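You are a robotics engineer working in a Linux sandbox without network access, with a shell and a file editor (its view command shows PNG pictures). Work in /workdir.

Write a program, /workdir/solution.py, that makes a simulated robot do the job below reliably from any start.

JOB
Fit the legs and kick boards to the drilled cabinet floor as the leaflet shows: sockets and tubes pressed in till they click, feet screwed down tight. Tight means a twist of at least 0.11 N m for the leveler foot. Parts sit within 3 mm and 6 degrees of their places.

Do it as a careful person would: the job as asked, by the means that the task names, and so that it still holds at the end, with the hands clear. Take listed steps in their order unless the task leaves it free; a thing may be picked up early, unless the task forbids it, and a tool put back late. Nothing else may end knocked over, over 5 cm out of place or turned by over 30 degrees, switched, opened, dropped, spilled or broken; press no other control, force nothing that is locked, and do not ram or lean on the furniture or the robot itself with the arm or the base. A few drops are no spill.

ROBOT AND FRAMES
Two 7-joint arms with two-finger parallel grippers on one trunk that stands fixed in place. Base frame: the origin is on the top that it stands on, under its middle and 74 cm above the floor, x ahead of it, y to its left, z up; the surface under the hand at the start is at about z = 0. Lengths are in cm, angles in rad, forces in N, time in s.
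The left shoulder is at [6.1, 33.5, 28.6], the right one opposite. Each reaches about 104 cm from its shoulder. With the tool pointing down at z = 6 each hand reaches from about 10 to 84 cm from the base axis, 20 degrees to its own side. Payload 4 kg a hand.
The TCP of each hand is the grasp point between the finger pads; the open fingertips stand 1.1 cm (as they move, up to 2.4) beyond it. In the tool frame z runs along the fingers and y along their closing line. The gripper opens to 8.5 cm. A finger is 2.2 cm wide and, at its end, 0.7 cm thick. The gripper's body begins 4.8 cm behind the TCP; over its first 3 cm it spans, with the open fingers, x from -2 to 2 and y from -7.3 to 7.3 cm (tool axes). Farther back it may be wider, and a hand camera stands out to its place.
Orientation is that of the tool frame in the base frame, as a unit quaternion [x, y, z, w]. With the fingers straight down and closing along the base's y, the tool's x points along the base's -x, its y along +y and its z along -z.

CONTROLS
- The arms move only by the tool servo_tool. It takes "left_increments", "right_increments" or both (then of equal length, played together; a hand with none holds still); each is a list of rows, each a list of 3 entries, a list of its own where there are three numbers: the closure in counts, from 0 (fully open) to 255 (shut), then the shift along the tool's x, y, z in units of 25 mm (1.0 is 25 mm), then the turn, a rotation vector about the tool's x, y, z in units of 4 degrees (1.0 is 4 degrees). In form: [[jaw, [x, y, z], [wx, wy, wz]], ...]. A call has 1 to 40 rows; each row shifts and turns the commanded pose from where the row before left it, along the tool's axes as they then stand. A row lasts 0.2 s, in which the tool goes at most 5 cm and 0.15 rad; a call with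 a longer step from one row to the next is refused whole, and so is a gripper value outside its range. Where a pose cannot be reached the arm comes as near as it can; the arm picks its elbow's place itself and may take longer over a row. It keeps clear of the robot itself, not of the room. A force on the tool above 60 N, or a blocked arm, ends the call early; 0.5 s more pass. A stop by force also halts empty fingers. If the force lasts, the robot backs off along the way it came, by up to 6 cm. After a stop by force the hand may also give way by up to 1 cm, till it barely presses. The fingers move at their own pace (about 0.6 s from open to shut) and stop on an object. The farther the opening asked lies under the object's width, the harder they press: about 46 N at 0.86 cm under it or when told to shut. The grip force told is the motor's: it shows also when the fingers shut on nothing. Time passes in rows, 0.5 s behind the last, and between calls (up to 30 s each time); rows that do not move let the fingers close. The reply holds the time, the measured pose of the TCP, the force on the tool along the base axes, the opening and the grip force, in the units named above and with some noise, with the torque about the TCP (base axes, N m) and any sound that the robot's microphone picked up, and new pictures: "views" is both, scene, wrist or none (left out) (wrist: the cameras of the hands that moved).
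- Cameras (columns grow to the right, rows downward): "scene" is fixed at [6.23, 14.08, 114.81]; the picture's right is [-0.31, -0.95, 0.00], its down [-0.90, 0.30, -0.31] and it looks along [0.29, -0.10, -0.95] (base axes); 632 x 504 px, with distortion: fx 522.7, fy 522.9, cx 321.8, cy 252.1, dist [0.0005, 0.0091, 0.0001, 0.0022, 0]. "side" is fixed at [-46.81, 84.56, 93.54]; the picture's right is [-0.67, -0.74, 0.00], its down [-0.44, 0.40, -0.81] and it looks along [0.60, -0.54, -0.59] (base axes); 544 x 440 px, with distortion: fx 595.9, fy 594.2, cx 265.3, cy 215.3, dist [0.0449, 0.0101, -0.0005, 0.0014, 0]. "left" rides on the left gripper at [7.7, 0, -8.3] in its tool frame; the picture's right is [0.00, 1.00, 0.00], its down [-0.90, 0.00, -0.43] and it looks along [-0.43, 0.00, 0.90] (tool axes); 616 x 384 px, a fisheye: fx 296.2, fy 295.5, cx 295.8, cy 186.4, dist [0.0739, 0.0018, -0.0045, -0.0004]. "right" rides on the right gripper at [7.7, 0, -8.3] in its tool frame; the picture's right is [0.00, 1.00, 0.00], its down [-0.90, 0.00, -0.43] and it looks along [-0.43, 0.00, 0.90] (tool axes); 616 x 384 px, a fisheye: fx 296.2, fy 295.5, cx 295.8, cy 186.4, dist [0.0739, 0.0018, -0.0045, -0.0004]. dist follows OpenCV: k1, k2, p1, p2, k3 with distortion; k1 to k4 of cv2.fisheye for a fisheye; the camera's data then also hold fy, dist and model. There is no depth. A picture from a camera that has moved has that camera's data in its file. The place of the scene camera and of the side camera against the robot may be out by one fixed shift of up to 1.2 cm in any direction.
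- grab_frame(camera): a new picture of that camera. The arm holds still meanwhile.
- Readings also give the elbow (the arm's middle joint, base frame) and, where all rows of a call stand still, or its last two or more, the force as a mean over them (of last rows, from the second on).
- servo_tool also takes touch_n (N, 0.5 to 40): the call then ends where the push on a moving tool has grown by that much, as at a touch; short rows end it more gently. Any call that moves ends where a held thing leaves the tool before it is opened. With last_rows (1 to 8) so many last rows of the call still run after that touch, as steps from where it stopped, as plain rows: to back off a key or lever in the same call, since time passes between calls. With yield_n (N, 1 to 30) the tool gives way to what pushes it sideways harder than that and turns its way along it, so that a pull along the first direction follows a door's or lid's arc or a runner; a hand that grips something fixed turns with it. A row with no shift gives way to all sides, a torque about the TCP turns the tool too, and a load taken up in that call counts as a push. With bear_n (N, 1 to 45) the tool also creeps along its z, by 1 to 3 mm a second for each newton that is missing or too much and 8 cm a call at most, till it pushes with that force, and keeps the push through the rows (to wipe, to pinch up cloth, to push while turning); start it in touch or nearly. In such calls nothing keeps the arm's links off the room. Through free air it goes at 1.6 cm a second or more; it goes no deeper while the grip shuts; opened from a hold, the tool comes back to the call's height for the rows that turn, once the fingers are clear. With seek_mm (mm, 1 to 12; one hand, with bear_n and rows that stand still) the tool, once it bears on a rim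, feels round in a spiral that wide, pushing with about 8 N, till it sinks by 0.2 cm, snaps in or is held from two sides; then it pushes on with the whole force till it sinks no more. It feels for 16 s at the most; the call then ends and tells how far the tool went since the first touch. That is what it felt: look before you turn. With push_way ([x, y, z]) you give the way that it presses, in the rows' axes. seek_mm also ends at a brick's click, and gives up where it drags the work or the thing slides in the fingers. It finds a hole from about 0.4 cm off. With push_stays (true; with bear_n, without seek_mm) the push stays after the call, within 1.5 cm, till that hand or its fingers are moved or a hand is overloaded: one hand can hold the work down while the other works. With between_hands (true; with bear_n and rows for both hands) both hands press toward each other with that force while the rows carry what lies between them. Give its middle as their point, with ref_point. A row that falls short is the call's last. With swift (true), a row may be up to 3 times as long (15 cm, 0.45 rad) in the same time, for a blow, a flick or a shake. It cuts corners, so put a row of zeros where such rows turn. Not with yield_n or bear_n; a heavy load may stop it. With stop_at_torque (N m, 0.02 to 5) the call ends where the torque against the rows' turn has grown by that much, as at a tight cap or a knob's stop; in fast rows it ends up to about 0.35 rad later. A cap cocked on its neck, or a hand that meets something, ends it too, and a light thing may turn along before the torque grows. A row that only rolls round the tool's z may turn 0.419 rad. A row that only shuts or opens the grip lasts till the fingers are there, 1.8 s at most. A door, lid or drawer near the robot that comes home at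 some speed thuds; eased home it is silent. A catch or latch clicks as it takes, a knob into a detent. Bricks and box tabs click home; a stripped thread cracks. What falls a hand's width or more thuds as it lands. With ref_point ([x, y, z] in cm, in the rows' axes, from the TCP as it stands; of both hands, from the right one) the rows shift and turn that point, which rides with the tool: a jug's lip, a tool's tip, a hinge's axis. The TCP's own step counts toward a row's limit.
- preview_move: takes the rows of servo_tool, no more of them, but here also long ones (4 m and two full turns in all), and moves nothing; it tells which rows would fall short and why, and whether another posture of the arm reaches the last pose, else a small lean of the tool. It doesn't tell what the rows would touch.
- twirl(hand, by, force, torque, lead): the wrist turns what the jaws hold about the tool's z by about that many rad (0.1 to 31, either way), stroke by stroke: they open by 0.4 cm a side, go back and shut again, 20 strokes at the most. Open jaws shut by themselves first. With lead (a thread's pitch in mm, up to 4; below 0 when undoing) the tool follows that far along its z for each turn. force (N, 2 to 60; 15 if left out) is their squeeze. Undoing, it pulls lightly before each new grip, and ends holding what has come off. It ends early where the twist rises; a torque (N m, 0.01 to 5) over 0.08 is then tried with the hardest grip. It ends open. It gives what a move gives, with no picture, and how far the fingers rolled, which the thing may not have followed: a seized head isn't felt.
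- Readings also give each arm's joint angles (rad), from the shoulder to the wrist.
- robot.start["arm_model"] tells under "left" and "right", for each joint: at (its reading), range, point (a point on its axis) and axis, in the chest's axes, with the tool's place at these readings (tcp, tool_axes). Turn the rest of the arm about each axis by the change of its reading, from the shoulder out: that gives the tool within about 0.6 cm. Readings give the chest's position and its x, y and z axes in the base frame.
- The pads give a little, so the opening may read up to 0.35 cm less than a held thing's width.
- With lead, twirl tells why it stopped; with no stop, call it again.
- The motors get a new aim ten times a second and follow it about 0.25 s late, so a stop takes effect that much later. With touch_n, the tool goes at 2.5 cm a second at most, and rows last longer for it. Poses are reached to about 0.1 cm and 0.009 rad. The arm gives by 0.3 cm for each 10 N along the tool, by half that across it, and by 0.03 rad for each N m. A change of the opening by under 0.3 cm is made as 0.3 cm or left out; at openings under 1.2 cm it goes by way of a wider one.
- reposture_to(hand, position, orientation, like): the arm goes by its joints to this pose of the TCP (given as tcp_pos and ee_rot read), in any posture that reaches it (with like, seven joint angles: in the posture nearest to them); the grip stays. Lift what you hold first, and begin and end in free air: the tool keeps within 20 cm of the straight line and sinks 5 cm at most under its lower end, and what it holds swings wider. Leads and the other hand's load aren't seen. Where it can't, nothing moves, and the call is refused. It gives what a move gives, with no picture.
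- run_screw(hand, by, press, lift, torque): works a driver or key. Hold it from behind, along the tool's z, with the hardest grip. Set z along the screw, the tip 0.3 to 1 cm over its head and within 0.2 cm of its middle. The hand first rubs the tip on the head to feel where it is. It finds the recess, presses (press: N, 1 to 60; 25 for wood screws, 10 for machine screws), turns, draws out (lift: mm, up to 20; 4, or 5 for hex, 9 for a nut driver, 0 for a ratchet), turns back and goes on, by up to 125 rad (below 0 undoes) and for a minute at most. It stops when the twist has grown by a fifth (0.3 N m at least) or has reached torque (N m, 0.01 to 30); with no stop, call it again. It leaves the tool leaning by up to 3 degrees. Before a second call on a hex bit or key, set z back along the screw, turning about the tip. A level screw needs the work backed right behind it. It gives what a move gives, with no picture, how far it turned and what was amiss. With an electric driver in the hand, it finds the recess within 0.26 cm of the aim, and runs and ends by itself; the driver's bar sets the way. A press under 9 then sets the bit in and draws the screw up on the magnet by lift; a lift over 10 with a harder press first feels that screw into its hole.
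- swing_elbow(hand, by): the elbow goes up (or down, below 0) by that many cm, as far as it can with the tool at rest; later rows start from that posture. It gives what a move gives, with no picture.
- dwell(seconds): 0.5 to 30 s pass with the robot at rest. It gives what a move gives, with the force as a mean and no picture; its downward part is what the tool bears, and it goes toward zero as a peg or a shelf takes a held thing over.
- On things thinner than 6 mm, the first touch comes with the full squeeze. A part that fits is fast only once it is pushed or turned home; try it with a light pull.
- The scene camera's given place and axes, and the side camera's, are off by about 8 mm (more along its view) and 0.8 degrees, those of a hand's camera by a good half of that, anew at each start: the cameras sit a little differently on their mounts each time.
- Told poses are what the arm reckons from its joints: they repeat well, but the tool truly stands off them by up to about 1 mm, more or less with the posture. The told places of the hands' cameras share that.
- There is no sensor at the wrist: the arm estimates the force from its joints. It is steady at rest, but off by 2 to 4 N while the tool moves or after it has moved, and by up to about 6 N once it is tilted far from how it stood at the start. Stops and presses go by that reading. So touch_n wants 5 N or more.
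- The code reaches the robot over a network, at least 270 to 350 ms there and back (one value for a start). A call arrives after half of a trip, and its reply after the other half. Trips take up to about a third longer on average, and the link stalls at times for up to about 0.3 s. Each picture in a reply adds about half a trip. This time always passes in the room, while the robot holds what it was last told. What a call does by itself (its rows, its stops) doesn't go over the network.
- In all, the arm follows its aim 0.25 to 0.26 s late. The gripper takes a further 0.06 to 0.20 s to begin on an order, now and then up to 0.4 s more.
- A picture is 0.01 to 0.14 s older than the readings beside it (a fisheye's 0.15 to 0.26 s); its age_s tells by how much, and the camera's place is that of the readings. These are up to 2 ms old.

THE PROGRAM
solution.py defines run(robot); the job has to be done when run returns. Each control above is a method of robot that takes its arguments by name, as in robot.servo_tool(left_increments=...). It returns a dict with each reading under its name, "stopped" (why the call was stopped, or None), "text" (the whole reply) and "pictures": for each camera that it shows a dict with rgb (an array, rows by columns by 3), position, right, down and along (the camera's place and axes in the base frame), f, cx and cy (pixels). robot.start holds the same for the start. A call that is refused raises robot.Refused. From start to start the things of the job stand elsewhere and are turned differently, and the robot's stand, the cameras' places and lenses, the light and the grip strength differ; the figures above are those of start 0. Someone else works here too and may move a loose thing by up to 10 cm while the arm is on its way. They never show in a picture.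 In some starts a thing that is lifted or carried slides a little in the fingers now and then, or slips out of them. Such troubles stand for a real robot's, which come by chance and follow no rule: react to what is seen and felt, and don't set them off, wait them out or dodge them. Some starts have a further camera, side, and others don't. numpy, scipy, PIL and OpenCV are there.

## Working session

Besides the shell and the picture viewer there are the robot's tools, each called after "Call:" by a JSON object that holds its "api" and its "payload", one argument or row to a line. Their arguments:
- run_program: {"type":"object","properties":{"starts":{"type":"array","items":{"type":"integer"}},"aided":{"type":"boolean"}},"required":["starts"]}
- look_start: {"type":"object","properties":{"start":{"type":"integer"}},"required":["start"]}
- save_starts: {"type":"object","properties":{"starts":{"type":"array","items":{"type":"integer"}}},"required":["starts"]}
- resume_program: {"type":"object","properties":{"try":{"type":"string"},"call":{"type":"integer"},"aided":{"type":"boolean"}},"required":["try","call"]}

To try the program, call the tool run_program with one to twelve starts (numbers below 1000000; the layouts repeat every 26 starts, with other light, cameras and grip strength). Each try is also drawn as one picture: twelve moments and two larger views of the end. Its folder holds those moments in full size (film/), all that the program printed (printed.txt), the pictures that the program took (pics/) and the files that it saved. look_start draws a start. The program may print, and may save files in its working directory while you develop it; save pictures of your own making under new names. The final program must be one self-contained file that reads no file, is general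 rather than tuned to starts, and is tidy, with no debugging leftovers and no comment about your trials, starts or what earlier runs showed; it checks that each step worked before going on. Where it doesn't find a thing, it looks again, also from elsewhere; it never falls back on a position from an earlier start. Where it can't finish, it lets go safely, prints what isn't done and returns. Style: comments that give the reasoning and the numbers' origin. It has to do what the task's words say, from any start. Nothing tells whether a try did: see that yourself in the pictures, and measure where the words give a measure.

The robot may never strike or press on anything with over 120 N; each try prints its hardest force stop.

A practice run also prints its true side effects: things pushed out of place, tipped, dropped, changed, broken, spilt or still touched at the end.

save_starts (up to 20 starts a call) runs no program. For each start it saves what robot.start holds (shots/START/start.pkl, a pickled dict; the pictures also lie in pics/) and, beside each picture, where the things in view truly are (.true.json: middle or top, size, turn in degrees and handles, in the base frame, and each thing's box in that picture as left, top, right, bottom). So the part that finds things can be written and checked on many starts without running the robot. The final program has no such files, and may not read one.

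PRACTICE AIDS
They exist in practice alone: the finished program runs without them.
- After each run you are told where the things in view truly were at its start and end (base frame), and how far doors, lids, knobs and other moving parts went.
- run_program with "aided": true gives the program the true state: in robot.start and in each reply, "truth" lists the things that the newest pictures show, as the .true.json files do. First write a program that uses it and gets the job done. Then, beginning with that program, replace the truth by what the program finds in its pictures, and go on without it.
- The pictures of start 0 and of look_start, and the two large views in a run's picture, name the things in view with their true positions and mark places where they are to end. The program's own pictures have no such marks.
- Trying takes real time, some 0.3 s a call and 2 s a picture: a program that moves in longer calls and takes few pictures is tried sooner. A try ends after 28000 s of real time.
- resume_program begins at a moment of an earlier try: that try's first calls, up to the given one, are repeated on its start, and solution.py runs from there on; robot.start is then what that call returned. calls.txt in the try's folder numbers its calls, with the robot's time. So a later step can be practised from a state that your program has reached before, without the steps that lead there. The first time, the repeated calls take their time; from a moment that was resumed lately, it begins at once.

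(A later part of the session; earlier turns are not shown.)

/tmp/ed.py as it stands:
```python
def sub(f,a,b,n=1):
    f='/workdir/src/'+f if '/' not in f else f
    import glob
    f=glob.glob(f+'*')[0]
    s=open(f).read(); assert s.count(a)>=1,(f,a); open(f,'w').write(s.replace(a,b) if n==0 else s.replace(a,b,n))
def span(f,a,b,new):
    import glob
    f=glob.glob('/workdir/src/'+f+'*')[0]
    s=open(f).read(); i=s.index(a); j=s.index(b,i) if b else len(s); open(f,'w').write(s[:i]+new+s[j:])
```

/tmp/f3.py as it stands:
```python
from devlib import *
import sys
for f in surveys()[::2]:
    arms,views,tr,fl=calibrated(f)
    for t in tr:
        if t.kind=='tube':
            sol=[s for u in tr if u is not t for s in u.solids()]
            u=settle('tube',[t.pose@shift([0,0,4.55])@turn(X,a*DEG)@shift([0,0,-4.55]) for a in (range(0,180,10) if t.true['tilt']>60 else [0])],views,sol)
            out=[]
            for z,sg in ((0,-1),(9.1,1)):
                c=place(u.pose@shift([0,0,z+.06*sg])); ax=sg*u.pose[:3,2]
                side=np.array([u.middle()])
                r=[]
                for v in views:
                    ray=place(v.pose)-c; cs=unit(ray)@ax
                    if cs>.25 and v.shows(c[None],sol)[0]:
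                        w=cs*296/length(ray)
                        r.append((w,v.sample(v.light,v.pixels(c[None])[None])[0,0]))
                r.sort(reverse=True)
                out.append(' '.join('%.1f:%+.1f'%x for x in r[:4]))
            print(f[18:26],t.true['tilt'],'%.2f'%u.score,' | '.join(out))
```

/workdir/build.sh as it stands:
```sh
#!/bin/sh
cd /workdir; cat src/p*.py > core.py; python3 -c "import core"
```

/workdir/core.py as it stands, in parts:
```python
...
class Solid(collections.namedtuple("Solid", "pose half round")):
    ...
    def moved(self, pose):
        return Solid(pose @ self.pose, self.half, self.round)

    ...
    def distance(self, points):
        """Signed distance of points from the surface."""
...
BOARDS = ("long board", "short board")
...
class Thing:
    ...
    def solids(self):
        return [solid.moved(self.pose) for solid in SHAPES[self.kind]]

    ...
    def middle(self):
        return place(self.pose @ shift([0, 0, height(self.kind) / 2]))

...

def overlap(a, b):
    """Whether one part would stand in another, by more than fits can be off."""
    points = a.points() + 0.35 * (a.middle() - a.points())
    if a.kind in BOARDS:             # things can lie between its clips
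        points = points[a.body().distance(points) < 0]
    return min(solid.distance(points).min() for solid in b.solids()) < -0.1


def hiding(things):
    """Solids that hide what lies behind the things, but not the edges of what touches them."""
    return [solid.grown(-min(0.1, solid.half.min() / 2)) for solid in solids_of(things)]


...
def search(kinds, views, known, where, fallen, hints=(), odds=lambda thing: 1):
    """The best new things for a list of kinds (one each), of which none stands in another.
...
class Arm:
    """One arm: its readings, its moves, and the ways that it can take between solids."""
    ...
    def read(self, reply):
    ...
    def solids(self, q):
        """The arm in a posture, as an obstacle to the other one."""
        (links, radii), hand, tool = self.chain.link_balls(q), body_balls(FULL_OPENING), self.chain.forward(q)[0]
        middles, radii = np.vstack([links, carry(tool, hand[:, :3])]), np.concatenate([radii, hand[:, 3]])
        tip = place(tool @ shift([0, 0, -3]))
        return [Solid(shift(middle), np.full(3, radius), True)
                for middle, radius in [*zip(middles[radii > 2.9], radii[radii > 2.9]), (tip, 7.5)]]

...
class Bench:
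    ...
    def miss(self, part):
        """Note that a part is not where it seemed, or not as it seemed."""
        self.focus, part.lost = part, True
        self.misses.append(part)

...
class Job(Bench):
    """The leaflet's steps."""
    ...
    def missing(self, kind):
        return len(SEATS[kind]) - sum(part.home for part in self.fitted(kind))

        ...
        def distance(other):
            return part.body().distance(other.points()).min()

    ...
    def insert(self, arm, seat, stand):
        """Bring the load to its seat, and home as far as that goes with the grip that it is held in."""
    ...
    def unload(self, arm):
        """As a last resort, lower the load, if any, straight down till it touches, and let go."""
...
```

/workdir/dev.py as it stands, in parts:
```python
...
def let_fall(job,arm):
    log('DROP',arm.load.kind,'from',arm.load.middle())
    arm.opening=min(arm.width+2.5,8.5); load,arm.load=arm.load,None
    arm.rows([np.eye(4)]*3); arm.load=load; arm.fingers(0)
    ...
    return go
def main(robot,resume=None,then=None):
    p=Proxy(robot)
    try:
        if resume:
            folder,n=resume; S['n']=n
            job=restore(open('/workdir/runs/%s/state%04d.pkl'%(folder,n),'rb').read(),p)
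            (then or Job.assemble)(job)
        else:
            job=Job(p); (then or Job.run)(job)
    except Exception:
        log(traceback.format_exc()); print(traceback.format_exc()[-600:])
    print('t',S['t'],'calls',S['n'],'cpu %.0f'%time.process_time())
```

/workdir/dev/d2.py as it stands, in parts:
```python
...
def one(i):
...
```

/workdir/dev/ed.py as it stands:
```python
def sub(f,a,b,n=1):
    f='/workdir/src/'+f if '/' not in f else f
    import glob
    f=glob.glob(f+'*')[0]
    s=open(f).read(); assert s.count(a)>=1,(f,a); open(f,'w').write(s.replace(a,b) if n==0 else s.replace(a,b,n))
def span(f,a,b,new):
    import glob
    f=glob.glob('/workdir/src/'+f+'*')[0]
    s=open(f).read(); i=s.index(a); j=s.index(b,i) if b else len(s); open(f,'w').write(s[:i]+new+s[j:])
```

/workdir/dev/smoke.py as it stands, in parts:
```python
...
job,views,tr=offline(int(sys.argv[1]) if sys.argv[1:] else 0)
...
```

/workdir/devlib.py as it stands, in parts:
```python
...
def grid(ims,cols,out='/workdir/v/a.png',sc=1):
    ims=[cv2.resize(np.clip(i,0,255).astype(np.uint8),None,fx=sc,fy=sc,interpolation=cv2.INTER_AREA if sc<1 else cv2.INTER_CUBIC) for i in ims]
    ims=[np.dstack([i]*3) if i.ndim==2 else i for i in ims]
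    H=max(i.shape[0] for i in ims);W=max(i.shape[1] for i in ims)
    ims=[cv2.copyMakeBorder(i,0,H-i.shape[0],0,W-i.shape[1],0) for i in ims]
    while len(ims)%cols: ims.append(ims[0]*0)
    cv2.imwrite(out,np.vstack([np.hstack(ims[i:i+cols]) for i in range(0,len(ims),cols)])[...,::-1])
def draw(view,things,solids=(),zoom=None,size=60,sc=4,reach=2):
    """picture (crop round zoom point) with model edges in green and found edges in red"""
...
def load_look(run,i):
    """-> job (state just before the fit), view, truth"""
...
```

```bash
cd /workdir && python3 - <<'EOF'
exec(open('/workdir/dev/ed.py').read())
span('p3','def overlap(a, b):','def hiding(','''def overlap(a, b):
    """Whether a find stands in another thing; a board is not mistaken for a small part, but may lean on one."""
    points = a.points() + 0.35 * (a.middle() - a.points())
    return (min(solid.distance(points).min() for solid in b.solids()) < -0.1
            and (a.kind not in BOARDS or b.kind in BOARDS))


''')
EOF
./build.sh; python3 dev/d2.py 19; (time python3 dev/f3.py) 2>&1 | tail -32
```

```text
19 ok  long board t38 z4.3: first d 0.1 tilt 37 sc 0.34 | study d 0.2 tilt 37 sc 0.73
1 of 1 cpu mean 11.1 max 11.1
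0 (L0) racks 0.70 leaf 0.68 floor 0.06 -0.2 n=15 min 0.53 30s
8 (L8) racks 0.68 leaf 0.63 floor 0.06 -0.0 n=15 min 0.44 [socket [  9.1 -15.9   2.2] d 0.5 yaw 0 tilt 38/0 sc 0.44] 31s
105 (L1) racks 0.65 leaf 0.65 floor 0.15 0.2 n=15 min 0.59 29s
106 (L2) racks 0.67 leaf 0.69 floor 0.05 0.5 n=15 min 0.57 29s
107 (L3) racks 0.74 leaf 0.70 floor 0.04 0.2 n=15 min 0.64 29s
108 (L4) racks 0.70 leaf 0.73 floor 0.09 -0.3 n=15 min 0.50 25s
109 (L5) racks 0.68 leaf 0.75 floor 0.13 0.3 n=15 min 0.54 30s
110 (L6) racks 0.69 leaf 0.69 floor 0.19 0.1 n=15 min 0.53 29s
111 (L7) racks 0.61 leaf 0.74 floor 0.08 0.3 n=15 min 0.47 31s
112 (L8) racks 0.62 leaf 0.62 floor 0.12 0.1 n=15 min 0.38 34s
113 (L9) racks 0.68 leaf 0.67 floor 0.13 0.3 n=15 min 0.55 28s
114 (L10) racks 0.70 leaf 0.70 floor 0.08 0.3 n=15 min 0.59 30s
115 (L11) racks 0.66 leaf 0.63 floor 0.07 0.5 n=15 min 0.51 29s
116 (L12) racks 0.69 leaf 0.69 floor 0.04 -0.1 n=15 min 0.52 [socket [ 22.3 -15.1   2.2] d 0.1 yaw 0 tilt 18/29 sc 0.60] 29s
117 (L13) racks 0.66 leaf 0.71 floor 0.09 0.1 n=15 min 0.47 30s
118 (L14) racks 0.68 leaf 0.71 floor 0.04 -0.0 n=15 min 0.46 30s
119 (L15) racks 0.63 leaf 0.74 floor 0.04 0.1 n=15 min 0.53 27s
120 (L16) racks 0.65 leaf 0.65 floor 0.07 -0.0 n=15 min 0.54 29s
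121 (L17) racks 0.70 leaf 0.68 floor 0.15 0.3 n=15 min 0.46 30s
122 (L18) racks 0.69 leaf 0.70 floor 0.06 0.3 n=15 min 0.57 29s
123 (L19) racks 0.68 leaf 0.68 floor 0.13 0.0 n=15 min 0.49 30s
124 (L20) racks 0.58 leaf 0.71 floor 0.21 -0.5 n=15 min 0.33 28s
125 (L21) racks 0.65 leaf 0.73 floor 0.01 -0.2 n=15 min 0.39 28s
126 (L22) racks 0.72 leaf 0.70 floor 0.12 0.0 n=15 min 0.54 31s
127 (L23) racks 0.67 leaf 0.70 floor 0.08 0.1 n=15 min 0.53 27s
128 (L24) racks 0.67 leaf 0.65 floor 0.09 -0.1 n=15 min 0.53 29s

real	6m30.742s
user	12m40.524s
sys	0m1.960s
```

```bash
cd /workdir && python3 - <<'EOF'
exec(open('/workdir/dev/ed.py').read())
sub('/workdir/dev.py','def main(robot,resume=None,then=None):','''def hazard(chance,then=Job.run):
    """whole job with deliberate drops: in the lift, or on the way"""
    def go(job):
        dice=np.random.default_rng(int(abs(job.arms[0].robot.start['left_tcp_pos'][0])*100)); H=dict(mode=None,done=set())
        pick,rise,repose=Job.pick_up,Arm.rise,Arm.repose
        def pick_up(self,plan,tool):
            key=plan.part.kind,self.missing(plan.part.kind); c=chance.get(plan.part.kind,0) if isinstance(chance,dict) else chance
            H['mode']=None if key in H['done'] or dice.random()>c else 'lift' if dice.random()<.55 else 'way'
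            H['done'].add(key); return pick(self,plan,tool)
        def rise_(self,by,*a,**k):
            if H['mode']=='lift' and self.load: H['mode']=None; rise(self,4.5); let_fall(job,self)
            return rise(self,by,*a,**k)
        def repose_(self,q):
            if H['mode']=='way' and self.load and dice.random()<.7:
                H['mode']=None; repose(self,self.q+(q-self.q)*dice.uniform(.2,1)); let_fall(job,self)
            return repose(self,q)
        Job.pick_up,Arm.rise,Arm.repose=pick_up,rise_,repose_
        then(job)
    return go
def main(robot,resume=None,then=None):''')
EOF
cat > solution.py <<'EOF'
import sys; sys.path.insert(0,'/workdir')
import dev, core
def run(robot): dev.main(robot, then=dev.hazard({'socket':.2,'tube':.2,'foot':.4,'long board':.25,'short board':.25,'connector':.3}))
EOF
python3 dev/smoke.py
```

```text
undefined set()
unknown attrs set()
unused [] long lines 8
15
[('short board', np.float64(0.53)), ('long board', np.float64(0.63)), ('socket', np.float64(0.72)), ('tube', np.float64(0.72)), ('connector', np.float64(0.65)), ('foot', np.float64(0.79))] 15
```

Call:
{"api": "run_program", "payload": {
  "starts": [208,210,215,217,218,221],
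  "aided": true
}}

```text
start 208: the program ran to its end; ended at 3691 s after 878 calls; force stops 0; side effects: none; picture: runs/022_start208/film.png
truly, at the start (base frame, cm): drilled cabinet floor middle [26.2, 2.4, 0.9], turned 88.0 degrees; long kick board middle [35.4, 45.5, 4.5], turned -36.0 degrees; short kick board middle [37.5, 30.2, 4.5], turned 180.0 degrees; corner connector middle [36.9, 23.8, 4.5], turned -124.0 degrees; leveler socket middle [25.3, -22.6, 2.2], turned 46.0 degrees; leveler socket middle [35.7, -42.6, 2.1], turned 89.0 degrees; leveler socket middle [41.8, -19.5, 2.3], turned -90.0 degrees; leveler socket middle [50.4, -19.5, 2.3], turned -90.0 degrees; leveler tube middle [5.1, -20.8, 1.4], turned -64.0 degrees; leveler tube middle [45.8, 0.2, 1.4], turned 138.0 degrees; leveler tube middle [45.9, -41.3, 1.4], turned -36.0 degrees; leveler tube middle [53.8, -31.4, 4.6], turned 49.0 degrees; leveler foot middle [55.0, -39.9, 1.7], turned -107.0 degrees; leveler foot middle [45.2, -30.8, 1.7], turned 144.0 degrees; leveler foot middle [8.2, -10.1, 1.7], turned -164.0 degrees; leveler foot middle [24.5, -47.3, 1.7], turned 69.0 degrees
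truly, at the end (base frame, cm): drilled cabinet floor middle [26.1, 2.3, 0.9], turned 88.0 degrees; long kick board middle [35.3, 3.2, 6.3], turned 88.0 degrees; short kick board middle [24.4, -8.7, 6.3], turned -2.0 degrees; corner connector middle [37.4, 20.6, 4.3], turned -132.0 degrees; leveler socket middle [33.3, -7.4, 2.7], turned 106.0 degrees; leveler socket middle [18.3, -6.9, 2.7], turned -108.0 degrees; leveler socket middle [19.0, 12.1, 2.7], turned -62.0 degrees; leveler socket middle [33.9, 11.6, 2.7], turned -89.0 degrees; leveler tube middle [19.0, 12.1, 6.9], turned -42.0 degrees; leveler tube middle [18.3, -6.9, 6.9], turned 27.0 degrees; leveler tube middle [33.9, 11.6, 6.9], turned -47.0 degrees; leveler tube middle [33.3, -7.4, 6.9], turned 32.0 degrees; leveler foot middle [55.0, -39.9, 1.7], turned -107.0 degrees; leveler foot middle [45.2, -30.8, 1.7], turned 144.0 degrees; leveler foot middle [8.2, -10.1, 1.7], turned -164.0 degrees; leveler foot middle [24.5, -47.3, 1.7], turned 69.0 degrees
Setback: a socket has slipped out of the fingers.
Setback: a tube has been set down by feel.
Setback: a connector has slipped out of the fingers.
Setback: a connector is not where it was.
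Setback: a connector is not where it was.
Setback: no hand gets at a connector.
Setback: a connector is not to be seen.
Setback: a connector is not to be seen.
Setback: a connector is not to be seen.
Setback: a connector is not to be seen.
Setback: a connector is not to be seen.
Setback: a connector is not to be seen.
Setback: no hand gets at a connector.
Giving up: a connector cannot be fitted.
Not fitted: 1 x connector, 4 x foot.
t 3690.8 calls 878 cpu 1913

start 210: the program ran to its end; ended at 4282 s after 1064 calls; force stops 0; side effects: none; picture: runs/022_start210/film.png
truly, at the start (base frame, cm): drilled cabinet floor middle [37.1, 7.9, 0.9], turned 177.0 degrees; long kick board middle [28.8, 47.8, 4.5], turned 3.0 degrees; short kick board middle [35.8, 29.9, 4.5], turned -10.0 degrees; corner connector middle [15.8, -10.3, 4.5], turned -8.0 degrees; leveler socket middle [18.4, -17.9, 2.1], turned -141.0 degrees; leveler socket middle [13.3, 14.3, 2.1], turned -91.0 degrees; leveler socket middle [41.8, -19.5, 2.3], turned -90.0 degrees; leveler socket middle [47.7, -42.8, 2.1], turned -64.0 degrees; leveler tube middle [36.5, -13.1, 1.4], turned 136.0 degrees; leveler tube middle [26.5, -14.3, 1.4], turned -159.0 degrees; leveler tube middle [33.2, -27.5, 4.6], turned -5.0 degrees; leveler tube middle [22.1, -41.4, 1.4], turned -137.0 degrees; leveler foot middle [18.6, -30.2, 1.7], turned -120.0 degrees; leveler foot middle [41.0, -31.2, 1.7], turned 163.0 degrees; leveler foot middle [52.5, -24.0, 1.7], turned 71.0 degrees; leveler foot middle [39.2, -38.5, 1.8], turned 2.0 degrees
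truly, at the end (base frame, cm): drilled cabinet floor middle [35.8, 5.9, 0.9], turned 165.0 degrees; long kick board middle [37.1, 15.0, 6.3], turned 165.0 degrees; short kick board middle [46.3, 2.0, 6.3], turned 75.0 degrees; corner connector middle [51.2, 13.3, 6.3], turned 166.0 degrees; leveler socket middle [24.7, 1.1, 2.7], turned -152.0 degrees; leveler socket middle [43.1, -3.8, 2.7], turned 165.0 degrees; leveler socket middle [46.9, 10.7, 2.7], turned -33.0 degrees; leveler socket middle [28.6, 15.6, 2.7], turned 154.0 degrees; leveler tube middle [24.7, 1.1, 6.9], turned 143.0 degrees; leveler tube middle [43.1, -3.8, 6.9], turned -99.0 degrees; leveler tube middle [46.9, 10.7, 6.9], turned -5.0 degrees; leveler tube middle [28.6, 15.6, 6.9], turned -48.0 degrees; leveler foot middle [24.7, 1.1, 11.5], turned 80.0 degrees; leveler foot middle [46.9, 10.7, 11.6], turned -92.0 degrees; leveler foot middle [33.5, 14.8, 3.5], turned -49.0 degrees; leveler foot middle [28.6, 15.6, 11.5], turned 53.0 degrees
Setback: a socket has slipped out of the fingers.
Setback: a socket has slipped out of the fingers.
Setback: a tube has slipped out of the fingers.
Setback: a short board has slipped out of the fingers.
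Setback: the cabinet floor is not where it was.
Setback: a short board does not show in the fingers as it was taken.
Setback: a short board has been set down by feel.
Setback: a foot has slipped out of the fingers.
Setback: a foot has slipped out of the fingers.
Setback: a foot has slipped out of the fingers.
Setback: the left arm falls short of a pose.
Setback: no hand gets at a foot.
Setback: no hand gets at a foot.
Setback: no hand gets at a foot.
Setback: the hand has met something on its way to a foot.
Setback: no hand gets at a foot.
Setback: a foot is not to be seen.
Setback: no hand gets at a foot.
Setback: no hand gets at a foot.
Setback: no hand gets at a foot.
Setback: no hand gets at a foot.
Setback: no hand gets at a foot.
Setback: no hand gets at a foot.
Setback: no hand gets at a foot.
Setback: no hand gets at a foot.
Setback: no hand gets at a foot.
Setback: no hand gets at a foot.
Giving up: a foot cannot be fitted.
Not fitted: 1 x foot.
t 4281.8 calls 1060 cpu 1429

start 215: the program ran to its end; ended at 4382 s after 1077 calls; force stops 0; side effects: plinth foot0 on the floor; picture: runs/022_start215/film.png
truly, at the start (base frame, cm): drilled cabinet floor middle [29.0, -7.0, 0.9], turned -2.0 degrees; long kick board middle [31.9, 37.0, 4.5], turned -143.0 degrees; short kick board middle [37.5, 20.2, 4.5], turned 180.0 degrees; corner connector middle [43.7, 12.8, 4.5], turned 17.0 degrees; leveler socket middle [30.7, -57.2, 2.1], turned 167.0 degrees; leveler socket middle [33.2, -29.5, 2.3], turned -90.0 degrees; leveler socket middle [41.8, -29.5, 2.3], turned -90.0 degrees; leveler socket middle [50.4, -29.5, 2.3], turned -90.0 degrees; leveler tube middle [18.9, -36.0, 1.4], turned 56.0 degrees; leveler tube middle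 [20.4, -41.7, 4.6], turned 92.0 degrees; leveler tube middle [16.9, -28.1, 1.4], turned 134.0 degrees; leveler tube middle [50.4, -37.5, 4.6], turned -90.0 degrees; leveler foot middle [55.2, -57.2, 1.7], turned -114.0 degrees; leveler foot middle [33.4, -40.8, 1.7], turned -65.0 degrees; leveler foot middle [44.5, -55.4, 1.7], turned 62.0 degrees; leveler foot middle [50.4, -45.0, 1.9], turned -90.0 degrees
truly, at the end (base frame, cm): drilled cabinet floor middle [29.8, -7.0, 0.9], turned -13.0 degrees; long kick board middle [28.9, -16.2, 6.3], turned -13.0 degrees; short kick board middle [19.1, -3.4, 6.3], turned -103.0 degrees; corner connector middle [14.5, -14.9, 6.3], turned -13.0 degrees; leveler socket middle [22.2, 2.4, 2.7], turned 1.0 degrees; leveler socket middle [18.9, -12.2, 2.7], turned -112.0 degrees; leveler socket middle [37.4, -16.4, 2.7], turned -119.0 degrees; leveler socket middle [40.7, -1.8, 2.7], turned -43.0 degrees; leveler tube middle [40.7, -1.8, 6.9], turned -49.0 degrees; leveler tube middle [22.2, 2.4, 6.9], turned 166.0 degrees; leveler tube middle [18.9, -12.2, 6.9], turned -177.0 degrees; leveler tube middle [37.4, -16.4, 6.9], turned -68.0 degrees; leveler foot middle [-110.2, -3.1, -71.6], turned 177.0 degrees; leveler foot middle [40.7, -1.8, 11.6], turned 160.0 degrees; leveler foot middle [18.9, -12.2, 11.6], turned 176.0 degrees; leveler foot middle [37.4, -16.4, 11.6], turned -131.0 degrees
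Setback: a socket has slipped out of the fingers.
Setback: a socket has slipped out of the fingers.
Setback: a tube has slipped out of the fingers.
Setback: a tube has slipped out of the fingers.
Setback: a tube has slipped out of the fingers.
Setback: a short board has slipped out of the fingers.
Setback: a foot has slipped out of the fingers.
Setback: a foot has slipped out of the fingers.
Setback: a foot has slipped out of the fingers.
Setback: a foot is not to be seen.
Setback: no hand gets at a foot.
Setback: no hand gets at a foot.
Setback: no hand gets at a foot.
Setback: a foot is not to be seen.
Setback: a foot is not to be seen.
Setback: no hand gets at a foot.
Setback: no hand gets at a foot.
Setback: no hand gets at a foot.
Setback: no hand gets at a foot.
Setback: no hand gets at a foot.
Setback: no hand gets at a foot.
Setback: a foot is not to be seen.
Setback: a foot is not to be seen.
Setback: a foot is not to be seen.
Setback: no hand gets at a foot.
Giving up: a foot cannot be fitted.
Not fitted: 1 x foot.
t 4381.9 calls 1077 cpu 2140

start 217: the program ran to its end; ended at 1575 s after 582 calls; force stops 0; side effects: none; picture: runs/022_start217/film.png
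truly, at the start (base frame, cm): drilled cabinet floor middle [32.2, 21.4, 0.9], turned -79.0 degrees; long kick board middle [32.5, 54.7, 4.5], turned 180.0 degrees; short kick board middle [32.5, 45.2, 4.5], turned 180.0 degrees; corner connector middle [8.4, 16.4, 4.5], turned 133.0 degrees; leveler socket middle [19.6, -4.5, 2.3], turned -90.0 degrees; leveler socket middle [5.1, -14.5, 2.1], turned -91.0 degrees; leveler socket middle [36.8, -4.5, 2.3], turned -90.0 degrees; leveler socket middle [45.4, -4.5, 2.3], turned -90.0 degrees; leveler tube middle [28.7, -8.5, 4.6], turned 103.0 degrees; leveler tube middle [49.2, -26.3, 1.4], turned -52.0 degrees; leveler tube middle [35.5, -29.7, 1.4], turned 173.0 degrees; leveler tube middle [45.4, -12.5, 4.6], turned -90.0 degrees; leveler foot middle [12.4, -23.0, 1.7], turned -165.0 degrees; leveler foot middle [8.8, 6.1, 1.7], turned -45.0 degrees; leveler foot middle [29.7, -16.2, 1.7], turned -133.0 degrees; leveler foot middle [24.3, -32.8, 1.7], turned -101.0 degrees
truly, at the end (base frame, cm): drilled cabinet floor middle [32.2, 21.3, 0.9], turned -79.0 degrees; long kick board middle [23.5, 18.2, 6.3], turned -79.0 degrees; short kick board middle [31.3, 32.3, 6.3], turned -169.0 degrees; corner connector middle [0.7, 14.9, 1.2], turned 102.0 degrees; leveler socket middle [26.7, 10.5, 2.7], turned -88.0 degrees; leveler socket middle [37.7, 32.0, 2.7], turned -92.0 degrees; leveler socket middle [23.0, 29.1, 2.7], turned -106.0 degrees; leveler socket middle [41.4, 13.4, 2.7], turned -78.0 degrees; leveler tube middle [23.0, 29.1, 6.9], turned 158.0 degrees; leveler tube middle [26.7, 10.5, 6.9], turned -63.0 degrees; leveler tube middle [37.7, 32.0, 6.9], turned 41.0 degrees; leveler tube middle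 [41.4, 13.4, 6.9], turned -33.0 degrees; leveler foot middle [12.4, -23.0, 1.7], turned -165.0 degrees; leveler foot middle [60.2, -14.9, 1.7], turned 148.0 degrees; leveler foot middle [29.7, -16.2, 1.7], turned -133.0 degrees; leveler foot middle [24.3, -32.8, 1.7], turned -101.0 degrees
Setback: a socket has slipped out of the fingers.
Setback: a socket has slipped out of the fingers.
Setback: a connector has slipped out of the fingers.
Setback: no hand gets at a connector.
Setback: the fingers have not got a connector as they should.
Setback: the fingers have not got a connector as they should.
Setback: the fingers have not got a connector as they should.
Setback: the fingers have not got a connector as they should.
Setback: the fingers have not got a connector as they should.
Setback: the fingers have not got a connector as they should.
Setback: the fingers have not got a connector as they should.
Giving up: a connector cannot be fitted.
Not fitted: 1 x connector, 4 x foot.
t 1574.4 calls 575 cpu 228

start 218: the program ran to its end; ended at 3245 s after 872 calls; force stops 0; side effects: none; picture: runs/022_start218/film.png
truly, at the start (base frame, cm): drilled cabinet floor middle [37.9, 5.1, 0.9], turned -95.0 degrees; long kick board middle [47.9, 41.6, 4.5], turned -4.0 degrees; short kick board middle [40.1, 29.9, 4.5], turned 15.0 degrees; corner connector middle [11.2, 7.2, 4.5], turned -107.0 degrees; leveler socket middle [16.1, -12.0, 2.1], turned -26.0 degrees; leveler socket middle [33.2, -19.5, 2.3], turned -90.0 degrees; leveler socket middle [25.3, -24.4, 2.2], turned 13.0 degrees; leveler socket middle [45.5, -22.7, 2.3], turned -71.0 degrees; leveler tube middle [3.7, -16.8, 1.4], turned 74.0 degrees; leveler tube middle [18.6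, -1.5, 1.4], turned -78.0 degrees; leveler tube middle [33.6, -49.1, 1.4], turned 42.0 degrees; leveler tube middle [56.0, -28.4, 1.4], turned -10.0 degrees; leveler foot middle [23.7, -45.7, 1.7], turned 81.0 degrees; leveler foot middle [44.9, -44.2, 1.7], turned -176.0 degrees; leveler foot middle [18.4, -36.1, 1.7], turned -163.0 degrees; leveler foot middle [55.0, -38.2, 1.7], turned -89.0 degrees
truly, at the end (base frame, cm): drilled cabinet floor middle [36.8, 4.7, 0.9], turned -102.0 degrees; long kick board middle [27.7, 5.5, 6.3], turned -102.0 degrees; short kick board middle [40.2, 15.4, 6.3], turned 168.0 degrees; corner connector middle [28.7, 19.8, 6.3], turned -102.0 degrees; leveler socket middle [31.4, 15.6, 2.7], turned 101.0 degrees; leveler socket middle [42.1, -6.1, 2.7], turned -57.0 degrees; leveler socket middle [27.5, -3.0, 2.7], turned 24.0 degrees; leveler socket middle [46.1, 12.5, 2.7], turned -93.0 degrees; leveler tube middle [46.1, 12.5, 6.9], turned 18.0 degrees; leveler tube middle [42.1, -6.1, 6.9], turned -147.0 degrees; leveler tube middle [27.5, -3.0, 6.9], turned -42.0 degrees; leveler tube middle [31.4, 15.6, 6.9], turned -147.0 degrees; leveler foot middle [31.4, 15.6, 11.6], turned -32.0 degrees; leveler foot middle [42.1, -6.1, 11.5], turned -165.0 degrees; leveler foot middle [27.5, -3.0, 11.5], turned 120.0 degrees; leveler foot middle [46.1, 12.5, 11.6], turned -30.0 degrees
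Setback: a tube does not show in the fingers as it was taken.
Setback: a connector has slipped out of the fingers.
Setback: no hand gets at a connector.
Setback: a connector has been set down by feel.
Setback: a connector is not where it was.
Setback: a connector is not where it was.
Setback: a connector is not to be seen.
Setback: no hand gets at a connector.
Setback: no hand gets at a connector.
Setback: a foot has slipped out of the fingers.
Setback: a foot has slipped out of the fingers.
Setback: a foot has slipped out of the fingers.
All parts are fitted.
t 3244.4 calls 872 cpu 745

start 221: the program ran to its end; ended at 3483 s after 957 calls; force stops 0; side effects: none; picture: runs/022_start221/film.png
truly, at the start (base frame, cm): drilled cabinet floor middle [38.3, -7.8, 0.9], turned -91.0 degrees; long kick board middle [37.5, 29.7, 4.5], turned 180.0 degrees; short kick board middle [37.5, 20.2, 4.5], turned 180.0 degrees; corner connector middle [32.0, 11.8, 4.5], turned 76.0 degrees; leveler socket middle [12.6, -50.2, 2.1], turned 133.0 degrees; leveler socket middle [11.5, -8.6, 2.1], turned 132.0 degrees; leveler socket middle [33.2, -38.2, 2.3], turned 47.0 degrees; leveler socket middle [50.4, -29.5, 2.3], turned -90.0 degrees; leveler tube middle [17.6, -38.3, 1.4], turned 54.0 degrees; leveler tube middle [11.2, -20.0, 1.4], turned 66.0 degrees; leveler tube middle [19.0, -22.9, 1.4], turned -111.0 degrees; leveler tube middle [46.4, -55.8, 1.4], turned 174.0 degrees; leveler foot middle [26.2, -52.0, 1.7], turned -14.0 degrees; leveler foot middle [24.6, -37.4, 1.7], turned -24.0 degrees; leveler foot middle [55.4, -40.4, 1.7], turned 160.0 degrees; leveler foot middle [36.5, -51.2, 1.7], turned -176.0 degrees
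truly, at the end (base frame, cm): drilled cabinet floor middle [38.2, -8.0, 0.9], turned -91.0 degrees; long kick board middle [29.1, -8.9, 6.3], turned -91.0 degrees; short kick board middle [39.5, 3.1, 6.3], turned 179.0 degrees; corner connector middle [27.5, 5.3, 6.3], turned -90.0 degrees; leveler socket middle [30.5, -17.3, 2.7], turned 177.0 degrees; leveler socket middle [45.5, -17.6, 2.7], turned -155.0 degrees; leveler socket middle [30.9, 1.7, 2.7], turned 120.0 degrees; leveler socket middle [45.9, 1.4, 2.7], turned -130.0 degrees; leveler tube middle [45.9, 1.4, 6.9], turned 134.0 degrees; leveler tube middle [30.9, 1.7, 6.9], turned 130.0 degrees; leveler tube middle [45.5, -17.6, 6.9], turned 64.0 degrees; leveler tube middle [30.5, -17.3, 6.9], turned -71.0 degrees; leveler foot middle [45.9, 1.4, 11.5], turned 0.0 degrees; leveler foot middle [30.5, -17.3, 11.5], turned -48.0 degrees; leveler foot middle [45.5, -17.6, 11.5], turned 158.0 degrees; leveler foot middle [42.0, -56.7, 2.4], turned -45.0 degrees
Setback: the fingers have not got a socket as they should.
Setback: a tube is not where it was.
Setback: a foot has slipped out of the fingers.
Setback: a foot has slipped out of the fingers.
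Setback: a foot has slipped out of the fingers.
Setback: a foot is not where it was.
Setback: a foot is not where it was.
Setback: a foot is not where it was.
Setback: a foot is not where it was.
Setback: a foot is not where it was.
Setback: a foot is not where it was.
Setback: a foot is not where it was.
Setback: a foot is not where it was.
Setback: no hand gets at a foot.
Setback: no hand gets at a foot.
Setback: a foot is not where it was.
Setback: a foot is not where it was.
Setback: a foot is not where it was.
Setback: a foot is not where it was.
Giving up: a foot cannot be fitted.
Not fitted: 1 x foot.
t 3482.5 calls 957 cpu 772
```

```bash
cd /workdir
cat > st.sh <<'EOF'
#!/bin/sh
# st.sh RUN FROMPATTERN [nth] [lines] [cols]: story (drops, plans, setbacks, studies) from a pattern on
n=$(grep -n "$2" runs/$1/log.txt | sed -n "${3:-1}p" | cut -d: -f1)
tail -n +$n runs/$1/log.txt | grep "DROP\|SETBACK\|plan \|studied\|checkpoint\|part .*moved\|load " | sed -e 's/  */ /g' -e 's/\[ /[/g' -e 's/ \]/]/g' -e 's/ cpu.*//' -e 's/ first:.*//' -e 's/ moved.*//' -e 's/== checkpoint/==/' | awk '/^ *part/{if(seen[$0]++>0)next} {print}' | cut -c1-${5:-150} | head -${4:-40}
EOF
chmod +x st.sh; ./st.sh 022_start208 "DROP conn" 1 200 | grep -v "part foot" | head -40
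```

```text
 DROP connector from [36.74 24.43 9.]
 !! SETBACK a connector has slipped out of the fingers
 part connector [63.42 23.73 4.11] tilt 43.5 sc 0.19 ERR [26.02 3.13 -0.19] ttilt 39 dyaw 66.6
 studied 3 REJECTED connector [63.42 23.73 4.11] tilt 43.5 sc 0.19 ERR [26.02 3.13 -0.19] ttilt 39 dyaw 66.6
 part connector [37.78 17.3 4.46] tilt 0.0 sc 0.28 ERR [0.38 -3.3 0.16] ttilt 39 dyaw 0.7
 studied 3 kept connector [37.78 17.3 4.46] tilt 0.0 sc 0.28 ERR [0.38 -3.3 0.16] ttilt 39 dyaw 0.7
== 365 connector t 1032.1
 plan left cost 7.0 grip 2.9 [37.75 17.86 4.46] -> [31.82 18.77 4.46] SHOVE tilt 0 z [-0.1 -0.64 -0.77] [-0.1 -0.64 -0.77] open 0.0 0.0
 part connector [37.78 17.3 4.46] tilt 0.0 sc 0.21 ERR [0.38 -3.3 0.16] ttilt 39 dyaw 0.7
 !! SETBACK a connector is not where it was
 part connector [33.45 4.43 3.95] tilt 98.1 sc 0.22 ERR [-3.95 -16.17 -0.35] ttilt 39 dyaw 130.5
 studied 3 REJECTED connector [33.45 4.43 3.95] tilt 98.1 sc 0.22 ERR [-3.95 -16.17 -0.35] ttilt 39 dyaw 130.5
 part connector [65.54 -17.99 3.57] tilt 50.9 sc 0.18 ERR [28.14 -38.59 -0.73] ttilt 39 dyaw 138.3
 studied 3 REJECTED connector [65.54 -17.99 3.57] tilt 50.9 sc 0.18 ERR [28.14 -38.59 -0.73] ttilt 39 dyaw 138.3
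 part connector [37.81 17.58 4.49] tilt 0.0 sc 0.25 ERR [0.41 -3.02 0.19] ttilt 39 dyaw 11.0
 studied 3 kept connector [37.81 17.58 4.49] tilt 0.0 sc 0.25 ERR [0.41 -3.02 0.19] ttilt 39 dyaw 11.0
== 432 connector t 1372.4
 plan left cost 7.0 grip 2.9 [37.67 18.13 4.49] -> [32.02 20.15 4.49] SHOVE tilt 0 z [-0.22 -0.61 -0.77] [-0.22 -0.61 -0.77] open 0.0 0.0
 part connector [37.81 17.58 4.49] tilt 0.0 sc 0.22 ERR [0.41 -3.02 0.19] ttilt 39 dyaw 11.0
 !! SETBACK a connector is not where it was
 part connector [64.58 24.77 4.47] tilt 16.4 sc 0.10 ERR [27.18 4.17 0.17] ttilt 39 dyaw -138.2
 studied 3 REJECTED connector [64.58 24.77 4.47] tilt 16.4 sc 0.10 ERR [27.18 4.17 0.17] ttilt 39 dyaw -138.2
 part connector [37.4 20.53 4.41] tilt 142.0 sc 0.24 ERR [0. -0.07 0.11] ttilt 39 dyaw 112.8
 studied 3 REJECTED connector [37.4 20.53 4.41] tilt 142.0 sc 0.24 ERR [0. -0.07 0.11] ttilt 39 dyaw 112.8
 part connector [37.79 17.38 4.18] tilt 3.3 sc 0.31 ERR [0.39 -3.22 -0.12] ttilt 39 dyaw 10.6
 studied 3 kept connector [37.79 17.38 4.18] tilt 3.3 sc 0.31 ERR [0.39 -3.22 -0.12] ttilt 39 dyaw 10.6
== 500 connector t 1721.2
 plan left cost 7.4 grip 2.9 [37.66 17.93 4.16] -> [34.73 18.57 4.16] SHOVE tilt 3 z [-0.14 -0.63 -0.77] [-0.14 -0.63 -0.77] open 0.0 0.0
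 part connector [37.83 17.37 4.17] tilt 3.3 sc 0.39 ERR [0.43 -3.23 -0.13] ttilt 39 dyaw -7.4
== 504 connector t 1734.8
 plan left cost 7.1 grip 2.9 [37.87 17.94 4.15] -> [34.87 17.96 4.15] SHOVE tilt 3 z [-0.33 -0.55 -0.77] [-0.33 -0.55 -0.77] open 0.0 0.0
 part connector [38.06 17.32 4.17] tilt 3.3 sc 0.37 ERR [0.66 -3.28 -0.13] ttilt 39 dyaw 58.5
== 507 connector t 1743.8
 plan right cost 1.7 grip 0.0 [37.56 17.59 4.18] -> [37.04 -11.51 8.74] seat tilt 0 z [-0.04 -0.04 -1.] [0. 0. -1.] open 5.18 3.98
 part connector [38.13 17.96 4.18] tilt 3.3 sc 0.30 ERR [0.73 -2.64 -0.12] ttilt 39 dyaw 47.6
== 512 connector t 1761.8
 plan right cost 0.9 grip 0.0 [37.69 18.32 4.16] -> [37.04 -11.51 8.74] seat tilt 0 z [-0.02 -0.05 -1.] [0. 0. -1.] open 5.18 3.98
 part connector [37.39 17.76 4.2] tilt 3.3 sc 0.33 ERR [-0.01 -2.84 -0.1] ttilt 39 dyaw -44.2
== 515 connector t 1765.5
 plan right cost 1.3 grip 0.0 [37.76 18.18 4.17] -> [37.04 -11.51 8.74] seat tilt 0 z [-0.02 -0.05 -1.] [0. 0. -1.] open 5.18 3.98
```

```bash
cd /workdir && sed -n 1,80p devlib.py | grep -n "def " ; grep -n "DROP conn" -A12 runs/022_start208/log.txt | grep "look" | head; grep -n "look\|studied" runs/022_start208/log.txt | awk -F: '$1>600' | head -0; grep -n "studied" -B8 runs/022_start208/log.txt | grep "look\|studied" | cut -c1-90 | sed -n 1,16p; sed -n '/^def draw/,/^def patch/p' devlib.py | head -40
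```

```text
5:    def __init__(s,i): s.start=pickle.load(open(f'/workdir/shots/{i}/start.pkl','rb'))
10:def true_thing(t):
20:def surveys(): return sorted(glob.glob('/workdir/runs/*/survey.pkl'),key=lambda f:int(f.split('start')[1].split('/')[0]))
21:def load_survey(f):
32:def grid(ims,cols,out='/workdir/v/a.png',sc=1):
39:def draw(view,things,solids=(),zoom=None,size=60,sc=4,reach=2):
53:def calibrated(f):
59:def load_look(run,i):
68:def nearest(job,xy,kind=None): return min([p for p in job.parts if kind in (None,p.kind)],key=lambda p:length(p.middle()[:2]-xy))
70:def patch(job):
546-    #313 look 67 left
128-      #75 look 21 right
130-      #77 look 22 right
132-      #79 look 23 right
134:      studied 3 kept socket [36.22 -4.37  3.9 ] tilt 0.4 sc 0.69 ERR [ 0.02  0.03 -0. 
397-      #227 look 52 left
399-      #229 look 53 left
401-      #231 look 54 left
403:      studied 3 kept tube [25.9   2.17  3.21] tilt 89.6 sc 0.63 ERR [-0.1  -0.03  0.01
553-      #319 look 70 left
556-      #322 look 71 left
559-      #325 look 72 left
561:      studied 3 REJECTED connector [63.42 23.73  4.11] tilt 43.5 sc 0.19 ERR [26.02  3
611-      #361 look 88 left
613-      #363 look 89 left
615-      #365 look 90 left
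617:      studied 3 kept connector [37.78 17.3   4.46] tilt 0.0 sc 0.28 ERR [ 0.38 -3.3   
def draw(view,things,solids=(),zoom=None,size=60,sc=4,reach=2):
    """picture (crop round zoom point) with model edges in green and found edges in red"""
    im=view.rgb
    if zoom is not None:
        c=view.pixels(np.asarray(zoom,float)); x0,y0=int(c[0])-size,int(c[1])-size
        im=cv2.warpAffine(im,np.float32([[sc,0,-(x0-.5)*sc-.5],[0,sc,-(y0-.5)*sc-.5]]),(2*size*sc,2*size*sc),flags=cv2.INTER_CUBIC)
    else: x0=y0=0; im=cv2.resize(im,None,fx=sc,fy=sc,interpolation=cv2.INTER_CUBIC)
    im=np.ascontiguousarray(255*(np.clip(im,0,255)/255)**0.7).astype(np.uint8)
    for t in things:
        f=edges(t,view,list(solids),reach)
        for p,m,s in zip(view.pixels(f.points),f.miss,f.strength):
            u=(p-[x0,y0]+.5)*sc-.5
            cv2.circle(im,(int(round(u[0])),int(round(u[1]))),1,(0,255,0) if s>.3 and abs(m)<.8 else (255,255,0) if s>.3 else (255,0,0),-1)
    return im
def calibrated(f):
    arms,views,tr=load_survey(f)
    T=[t for t in tr if t.kind=='floor'][0]; fl=Thing('floor',T.pose)
    for r in (14,5): fit(fl,views,[],[2,2,0,0,0,.1],reach=r,mounts=list(arms.values()))
    return arms,views,tr,fl
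np.set_printoptions(precision=2,suppress=True,linewidth=170)
def load_look(run,i):
    """-> job (state just before the fit), view, truth"""
    import os
    d=glob.glob(f'/workdir/runs/{run}*')[0] if not os.path.isdir(f'/workdir/runs/{run}') else f'/workdir/runs/{run}'
    L=pickle.load(open(f'{d}/look{i:03d}.pkl','rb')); job=pickle.loads(L['state'])
    patch(job)
    pic=dict(L['picture'],rgb=cv2.imread(f'{d}/look{i:03d}.png')[...,::-1])
    arm=[a for a in job.arms if a.side==L['side']][0]
    return job,View(pic,arm,job.arms),L['truth']
def nearest(job,xy,kind=None): return min([p for p in job.parts if kind in (None,p.kind)],key=lambda p:length(p.middle()[:2]-xy))

def patch(job):
```

```bash
cd /workdir && cat > dev/see.py <<'EOF'
# see.py RUN x y z size looks... : crops round a point
import sys; sys.path.insert(0,'/workdir')
from devlib import *
run=sys.argv[1]; p=np.array(sys.argv[2:5],float); size=int(sys.argv[5]); ims=[]
for k in sys.argv[6:]:
    job,v,tr=load_look(run,int(k)); ims.append(draw(v,[],zoom=p,size=size,sc=max(1,round(170/size))))
grid(ims,3)
EOF
python3 dev/see.py 022_start208 37.4 20.6 4.3 70 67 68 69 88 89 90
```

```text
(no output)
```

View /workdir/v/a.png

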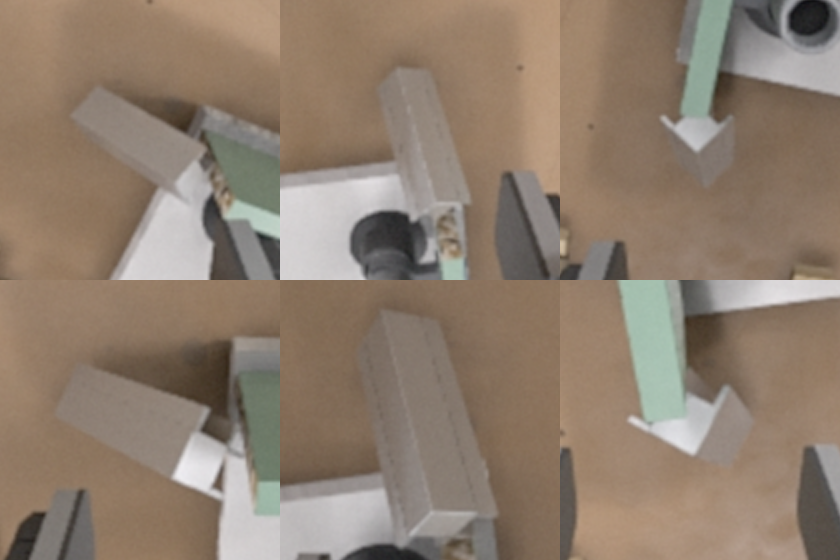

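```bash
cd /workdir && cat > dev/slips.py <<'EOF'
import glob,re,sys
for d in sorted(glob.glob('/workdir/runs/0[12]*')):
    try: L=open(d+'/log.txt').read().split('\n')
    except: continue
    if d.split('/')[-1][:3]<(sys.argv[1] if sys.argv[1:] else '016'): continue
    out=[]; drop=False; picks=0
    for i,l in enumerate(L):
        if '> pick_up' in l: picks+=1
        if 'DROP' in l: drop=True
        m=re.search('SETBACK a (.*) has slipped',l)
        if m:
            if not drop: out.append('%s#%d(%s)'%(m.group(1),picks,[x for x in re.findall(r'[LR] (servo|repos)',' '.join(L[i-4:i]))][-1:]))
            drop=False
    print(d.split('/')[-1],picks,*out,end=' | ')
EOF
python3 dev/slips.py; echo; ./st.sh 022_start217 "DROP conn" 1 200 | grep -v "part foot" | head -24
```

```text
016_start1 0 | 016_start11 0 tube#0(['servo']) | 016_start12 0 | 016_start14 0 | 016_start18 0 | 016_start21 0 | 016_start23 0 tube#0(['servo']) | 016_start24 0 | 016_start3 0 | 016_start4 0 tube#0(['servo']) tube#0(['servo']) | 016_start5 0 connector#0(['servo']) | 016_start6 0 | 017_start24 0 | 018_start6 4 | 019_start11 15 | 019_start12 16 | 019_start14 5 socket#3(['servo']) | 019_start21 17 socket#2(['servo']) tube#8(['servo']) long board#11(['servo']) | 019_start23 25 | 019_start24 17 | 019_start4 17 | 019_start5 16 tube#6(['servo']) | 020_start0 0 | 020_start13 0 | 020_start16 0 | 020_start2 0 | 020_start7 0 | 020_start9 0 | 021_start0 13 | 021_start13 12 | 021_start16 13 | 021_start2 12 | 021_start7 12 | 021_start9 13 | 022_start208 13 | 022_start210 25 socket#4(['servo']) tube#10(['servo']) short board#15(['servo']) | 022_start215 24 | 022_start217 27 | 022_start218 24 | 022_start221 22 | 
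 DROP connector from [8.9 16.55 8.97]
 !! SETBACK a connector has slipped out of the fingers
 part connector [0.02 16.59 1.86] tilt 90.2 sc 0.36 ERR [-0.08 -0.31 0.66] ttilt 90 dyaw 179.8
 studied 3 kept connector [0.02 16.59 1.86] tilt 90.2 sc 0.36 ERR [-0.08 -0.31 0.66] ttilt 90 dyaw 179.8
== 321 connector t 861.8
 plan right cost 2.6 grip 1.2 [8.79 6.12 1.63] -> [12. 9. 1.7] STAGE tilt 0 z [-0.06 -0.18 -0.98] [-0.04 -0.17 -0.98] open 7.380000000000001 6.18
 load foot [12.05 8.95 5.72] tilt 0.4 sc 0.72 ERR [-0.05 -0.15 -0.08] ttilt 1 change [-0.07 0.11 0.01] [0. -0.1 -0.]
== 334 connector t 901.7
 plan right cost 1.2 grip 0.0 [11.97 8.96 1.62] -> [12. 9. 1.7] STAGE tilt 0 z [-0. -0.01 -1.] [-0. -0. -1.] open 7.380000000000001 6.18
 load foot [12.03 8.92 5.65] tilt 0.3 sc 0.76 ERR [-0.07 -0.18 -0.15] ttilt 1 change [-0.02 0.1 0.] [0.1 -0.1 -0.]
== 347 connector t 935.0
 plan right cost 1.1 grip 0.0 [12.04 8.97 1.63] -> [12. 9. 1.7] STAGE tilt 0 z [-0. 0.01 -1.] [-0. -0. -1.] open 7.380000000000001 6.18
 load foot [12.09 8.92 5.62] tilt 0.1 sc 0.72 ERR [-0.01 -0.18 -0.08] ttilt 1 change [-0.05 0.09 -0.02] [-0. -0.2 -0.]
== 360 connector t 968.7
 plan right cost 1.1 grip 0.0 [12.06 9.05 1.69] -> [12. 9. 1.7] STAGE tilt 0 z [0. -0. -1.] [0. 0. -1.] open 7.380000000000001 6.18
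 load foot [12.07 9.13 5.68] tilt 0.3 sc 0.67 ERR [-0.03 0.13 -0.02] ttilt 2 change [-0.08 0.15 -0.] [-0.1 -0.2 -0.]
== 374 connector t 1005.5
 plan right cost 1.4 grip 0.0 [12.05 9.03 1.69] -> [12. 9. 1.7] STAGE tilt 0 z [0. 0. -1.] [0. -0. -1.] open 7.380000000000001 6.18
 load foot [12.1 9.01 5.66] tilt 0.4 sc 0.74 ERR [0. -0.09 -0.04] ttilt 1 change [-0.05 0.1 0.02] [-0.1 0.2 -0.]
== 388 connector t 1042.7
 plan right cost 1.9 grip 0.0 [11.93 9.03 1.68] -> [12. 9. 1.7] STAGE tilt 0 z [0. -0. -1.] [-0. -0. -1.] open 7.380000000000001 6.18
 load foot [12.05 9. 5.72] tilt 0.1 sc 0.74 ERR [-0.05 -0.1 -0.08] ttilt 2 change [0.03 0.06 0.01] [-0.1 -0.1 0.]
== 401 connector t 1079.5
 plan right cost 3.5 grip 1.2 [11.98 9.05 1.67] -> [60. -15. 1.7] STAGE tilt 0 z [-0.15 0.09 -0.98] [0.15 -0.09 -0.98] open 7.380000000000001 6.18
```

```bash
cd /workdir && for r in 022_start210 019_start21 019_start14 019_start5; do grep -n "SETBACK a .* slipped" -B4 runs/$r/log.txt | grep -v DROP | sed -e 's/  */ /g' | grep -A3 -B3 "TEXT" | grep "TEXT\|servo" | cut -c1-150 | head -7; echo; done
```

```text
196- #107 331s R servo1 at [46.76 5.56 6.06] off [ 0.04 -0.08 -0.07] F [ 1.7 -1.3 3.7] w 3.77 q 
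197- #108 333s R servo4 at [46.72 5.53 12.97] off [ 0.08 -0.05 0.02] F [ 2.1 -2.4 0.3] w 3.77 q 
199- TEXT reposture_to ['stopped (right hand): the held thing left the tool; the commanded pose is now the measured one']
455- #250 703s L servo1 at [36.97 7.97 9.28] off [ 0.02 -0.05 0. ] F [-2.3 -1.5 -2.2] w 2.76 q 
456- #251 705s L servo4 at [37.01 7.92 16.33] off [-0.02 0. -0.05] F [-3.9 -1.9 0.2] w 2.76 q 
458- TEXT reposture_to ['stopped (left hand): the held thing left the tool; the commanded pose is now the measured one']
644- #349 945s R servo8 {'touch_n': 12} at [35.53 27.71 11.28] off [ 0.02 -0.02 0.07] F [-0.1 -0.8 1.5] w 3.84 q 

101- #64 188s L servo1 at [12.28 -7.74 4.18] off [ 0.01 -0.03 0.07] F [0.6 2.2 0.8] w 3.67 q 
102- #65 189s L servo4 at [12.3 -7.77 11.26] off [-0.01 0. -0.01] F [ 1. 2. -0.2] w 3.67 q 
104- TEXT reposture_to ['stopped (left hand): the held thing left the tool; the commanded pose is now the measured one']
431- #231 599s L servo8 {'touch_n': 12} at [ 18.43 -34.02 6.63] off [-0.01 -0.03 0.04] F [-1.8 0.6 0.7] w 5.48 q 
432- #232 601s L servo7 {'touch_n': 8} at [ 18.5 -34.04 3.12] off [-0.08 -0.01 0.05] F [-1.4 1.9 2.1] w 5.48 q 
433- #233 603s L servo1 at [ 18.53 -34.02 3.14] off [-0.11 -0.03 0.03] F [-1.3 2.7 2.3] w 2.75 q 
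434- TEXT servo_tool ['stopped in row 4 (left hand): the held thing left the tool; the commanded pose is now the measured one']

131- #81 223s L servo1 at [ 17.11 -20.74 4.24] off [-0. -0.03 0.01] F [0.6 0.1 3.5] w 3.71 q 
132- #82 225s L servo4 at [ 17.11 -20.75 11.17] off [-0. -0.02 0.08] F [ 1.6 0.2 -0.8] w 3.71 q 
134- TEXT reposture_to ['stopped (left hand): the held thing left the tool; the commanded pose is now the measured one']

249- #147 363s R servo7 {'touch_n': 12} at [ 29.81 -33.35 6.21] off [ 0.03 -0. 0. ] F [0. 1.1 1.8] w 5.44 q 
250- #148 365s R servo7 {'touch_n': 8} at [ 29.83 -33.34 2.65] off [ 0.01 -0.01 0.06] F [0. 0.2 1.4] w 5.44 q 
251- #149 367s R servo1 at [ 29.84 -33.33 2.68] off [-0. -0.02 0.03] F [0.2 0.5 1.9] w 2.8 q 
252- TEXT servo_tool ['stopped in row 4 (right hand): the held thing left the tool; the commanded pose is now the measured one']
```

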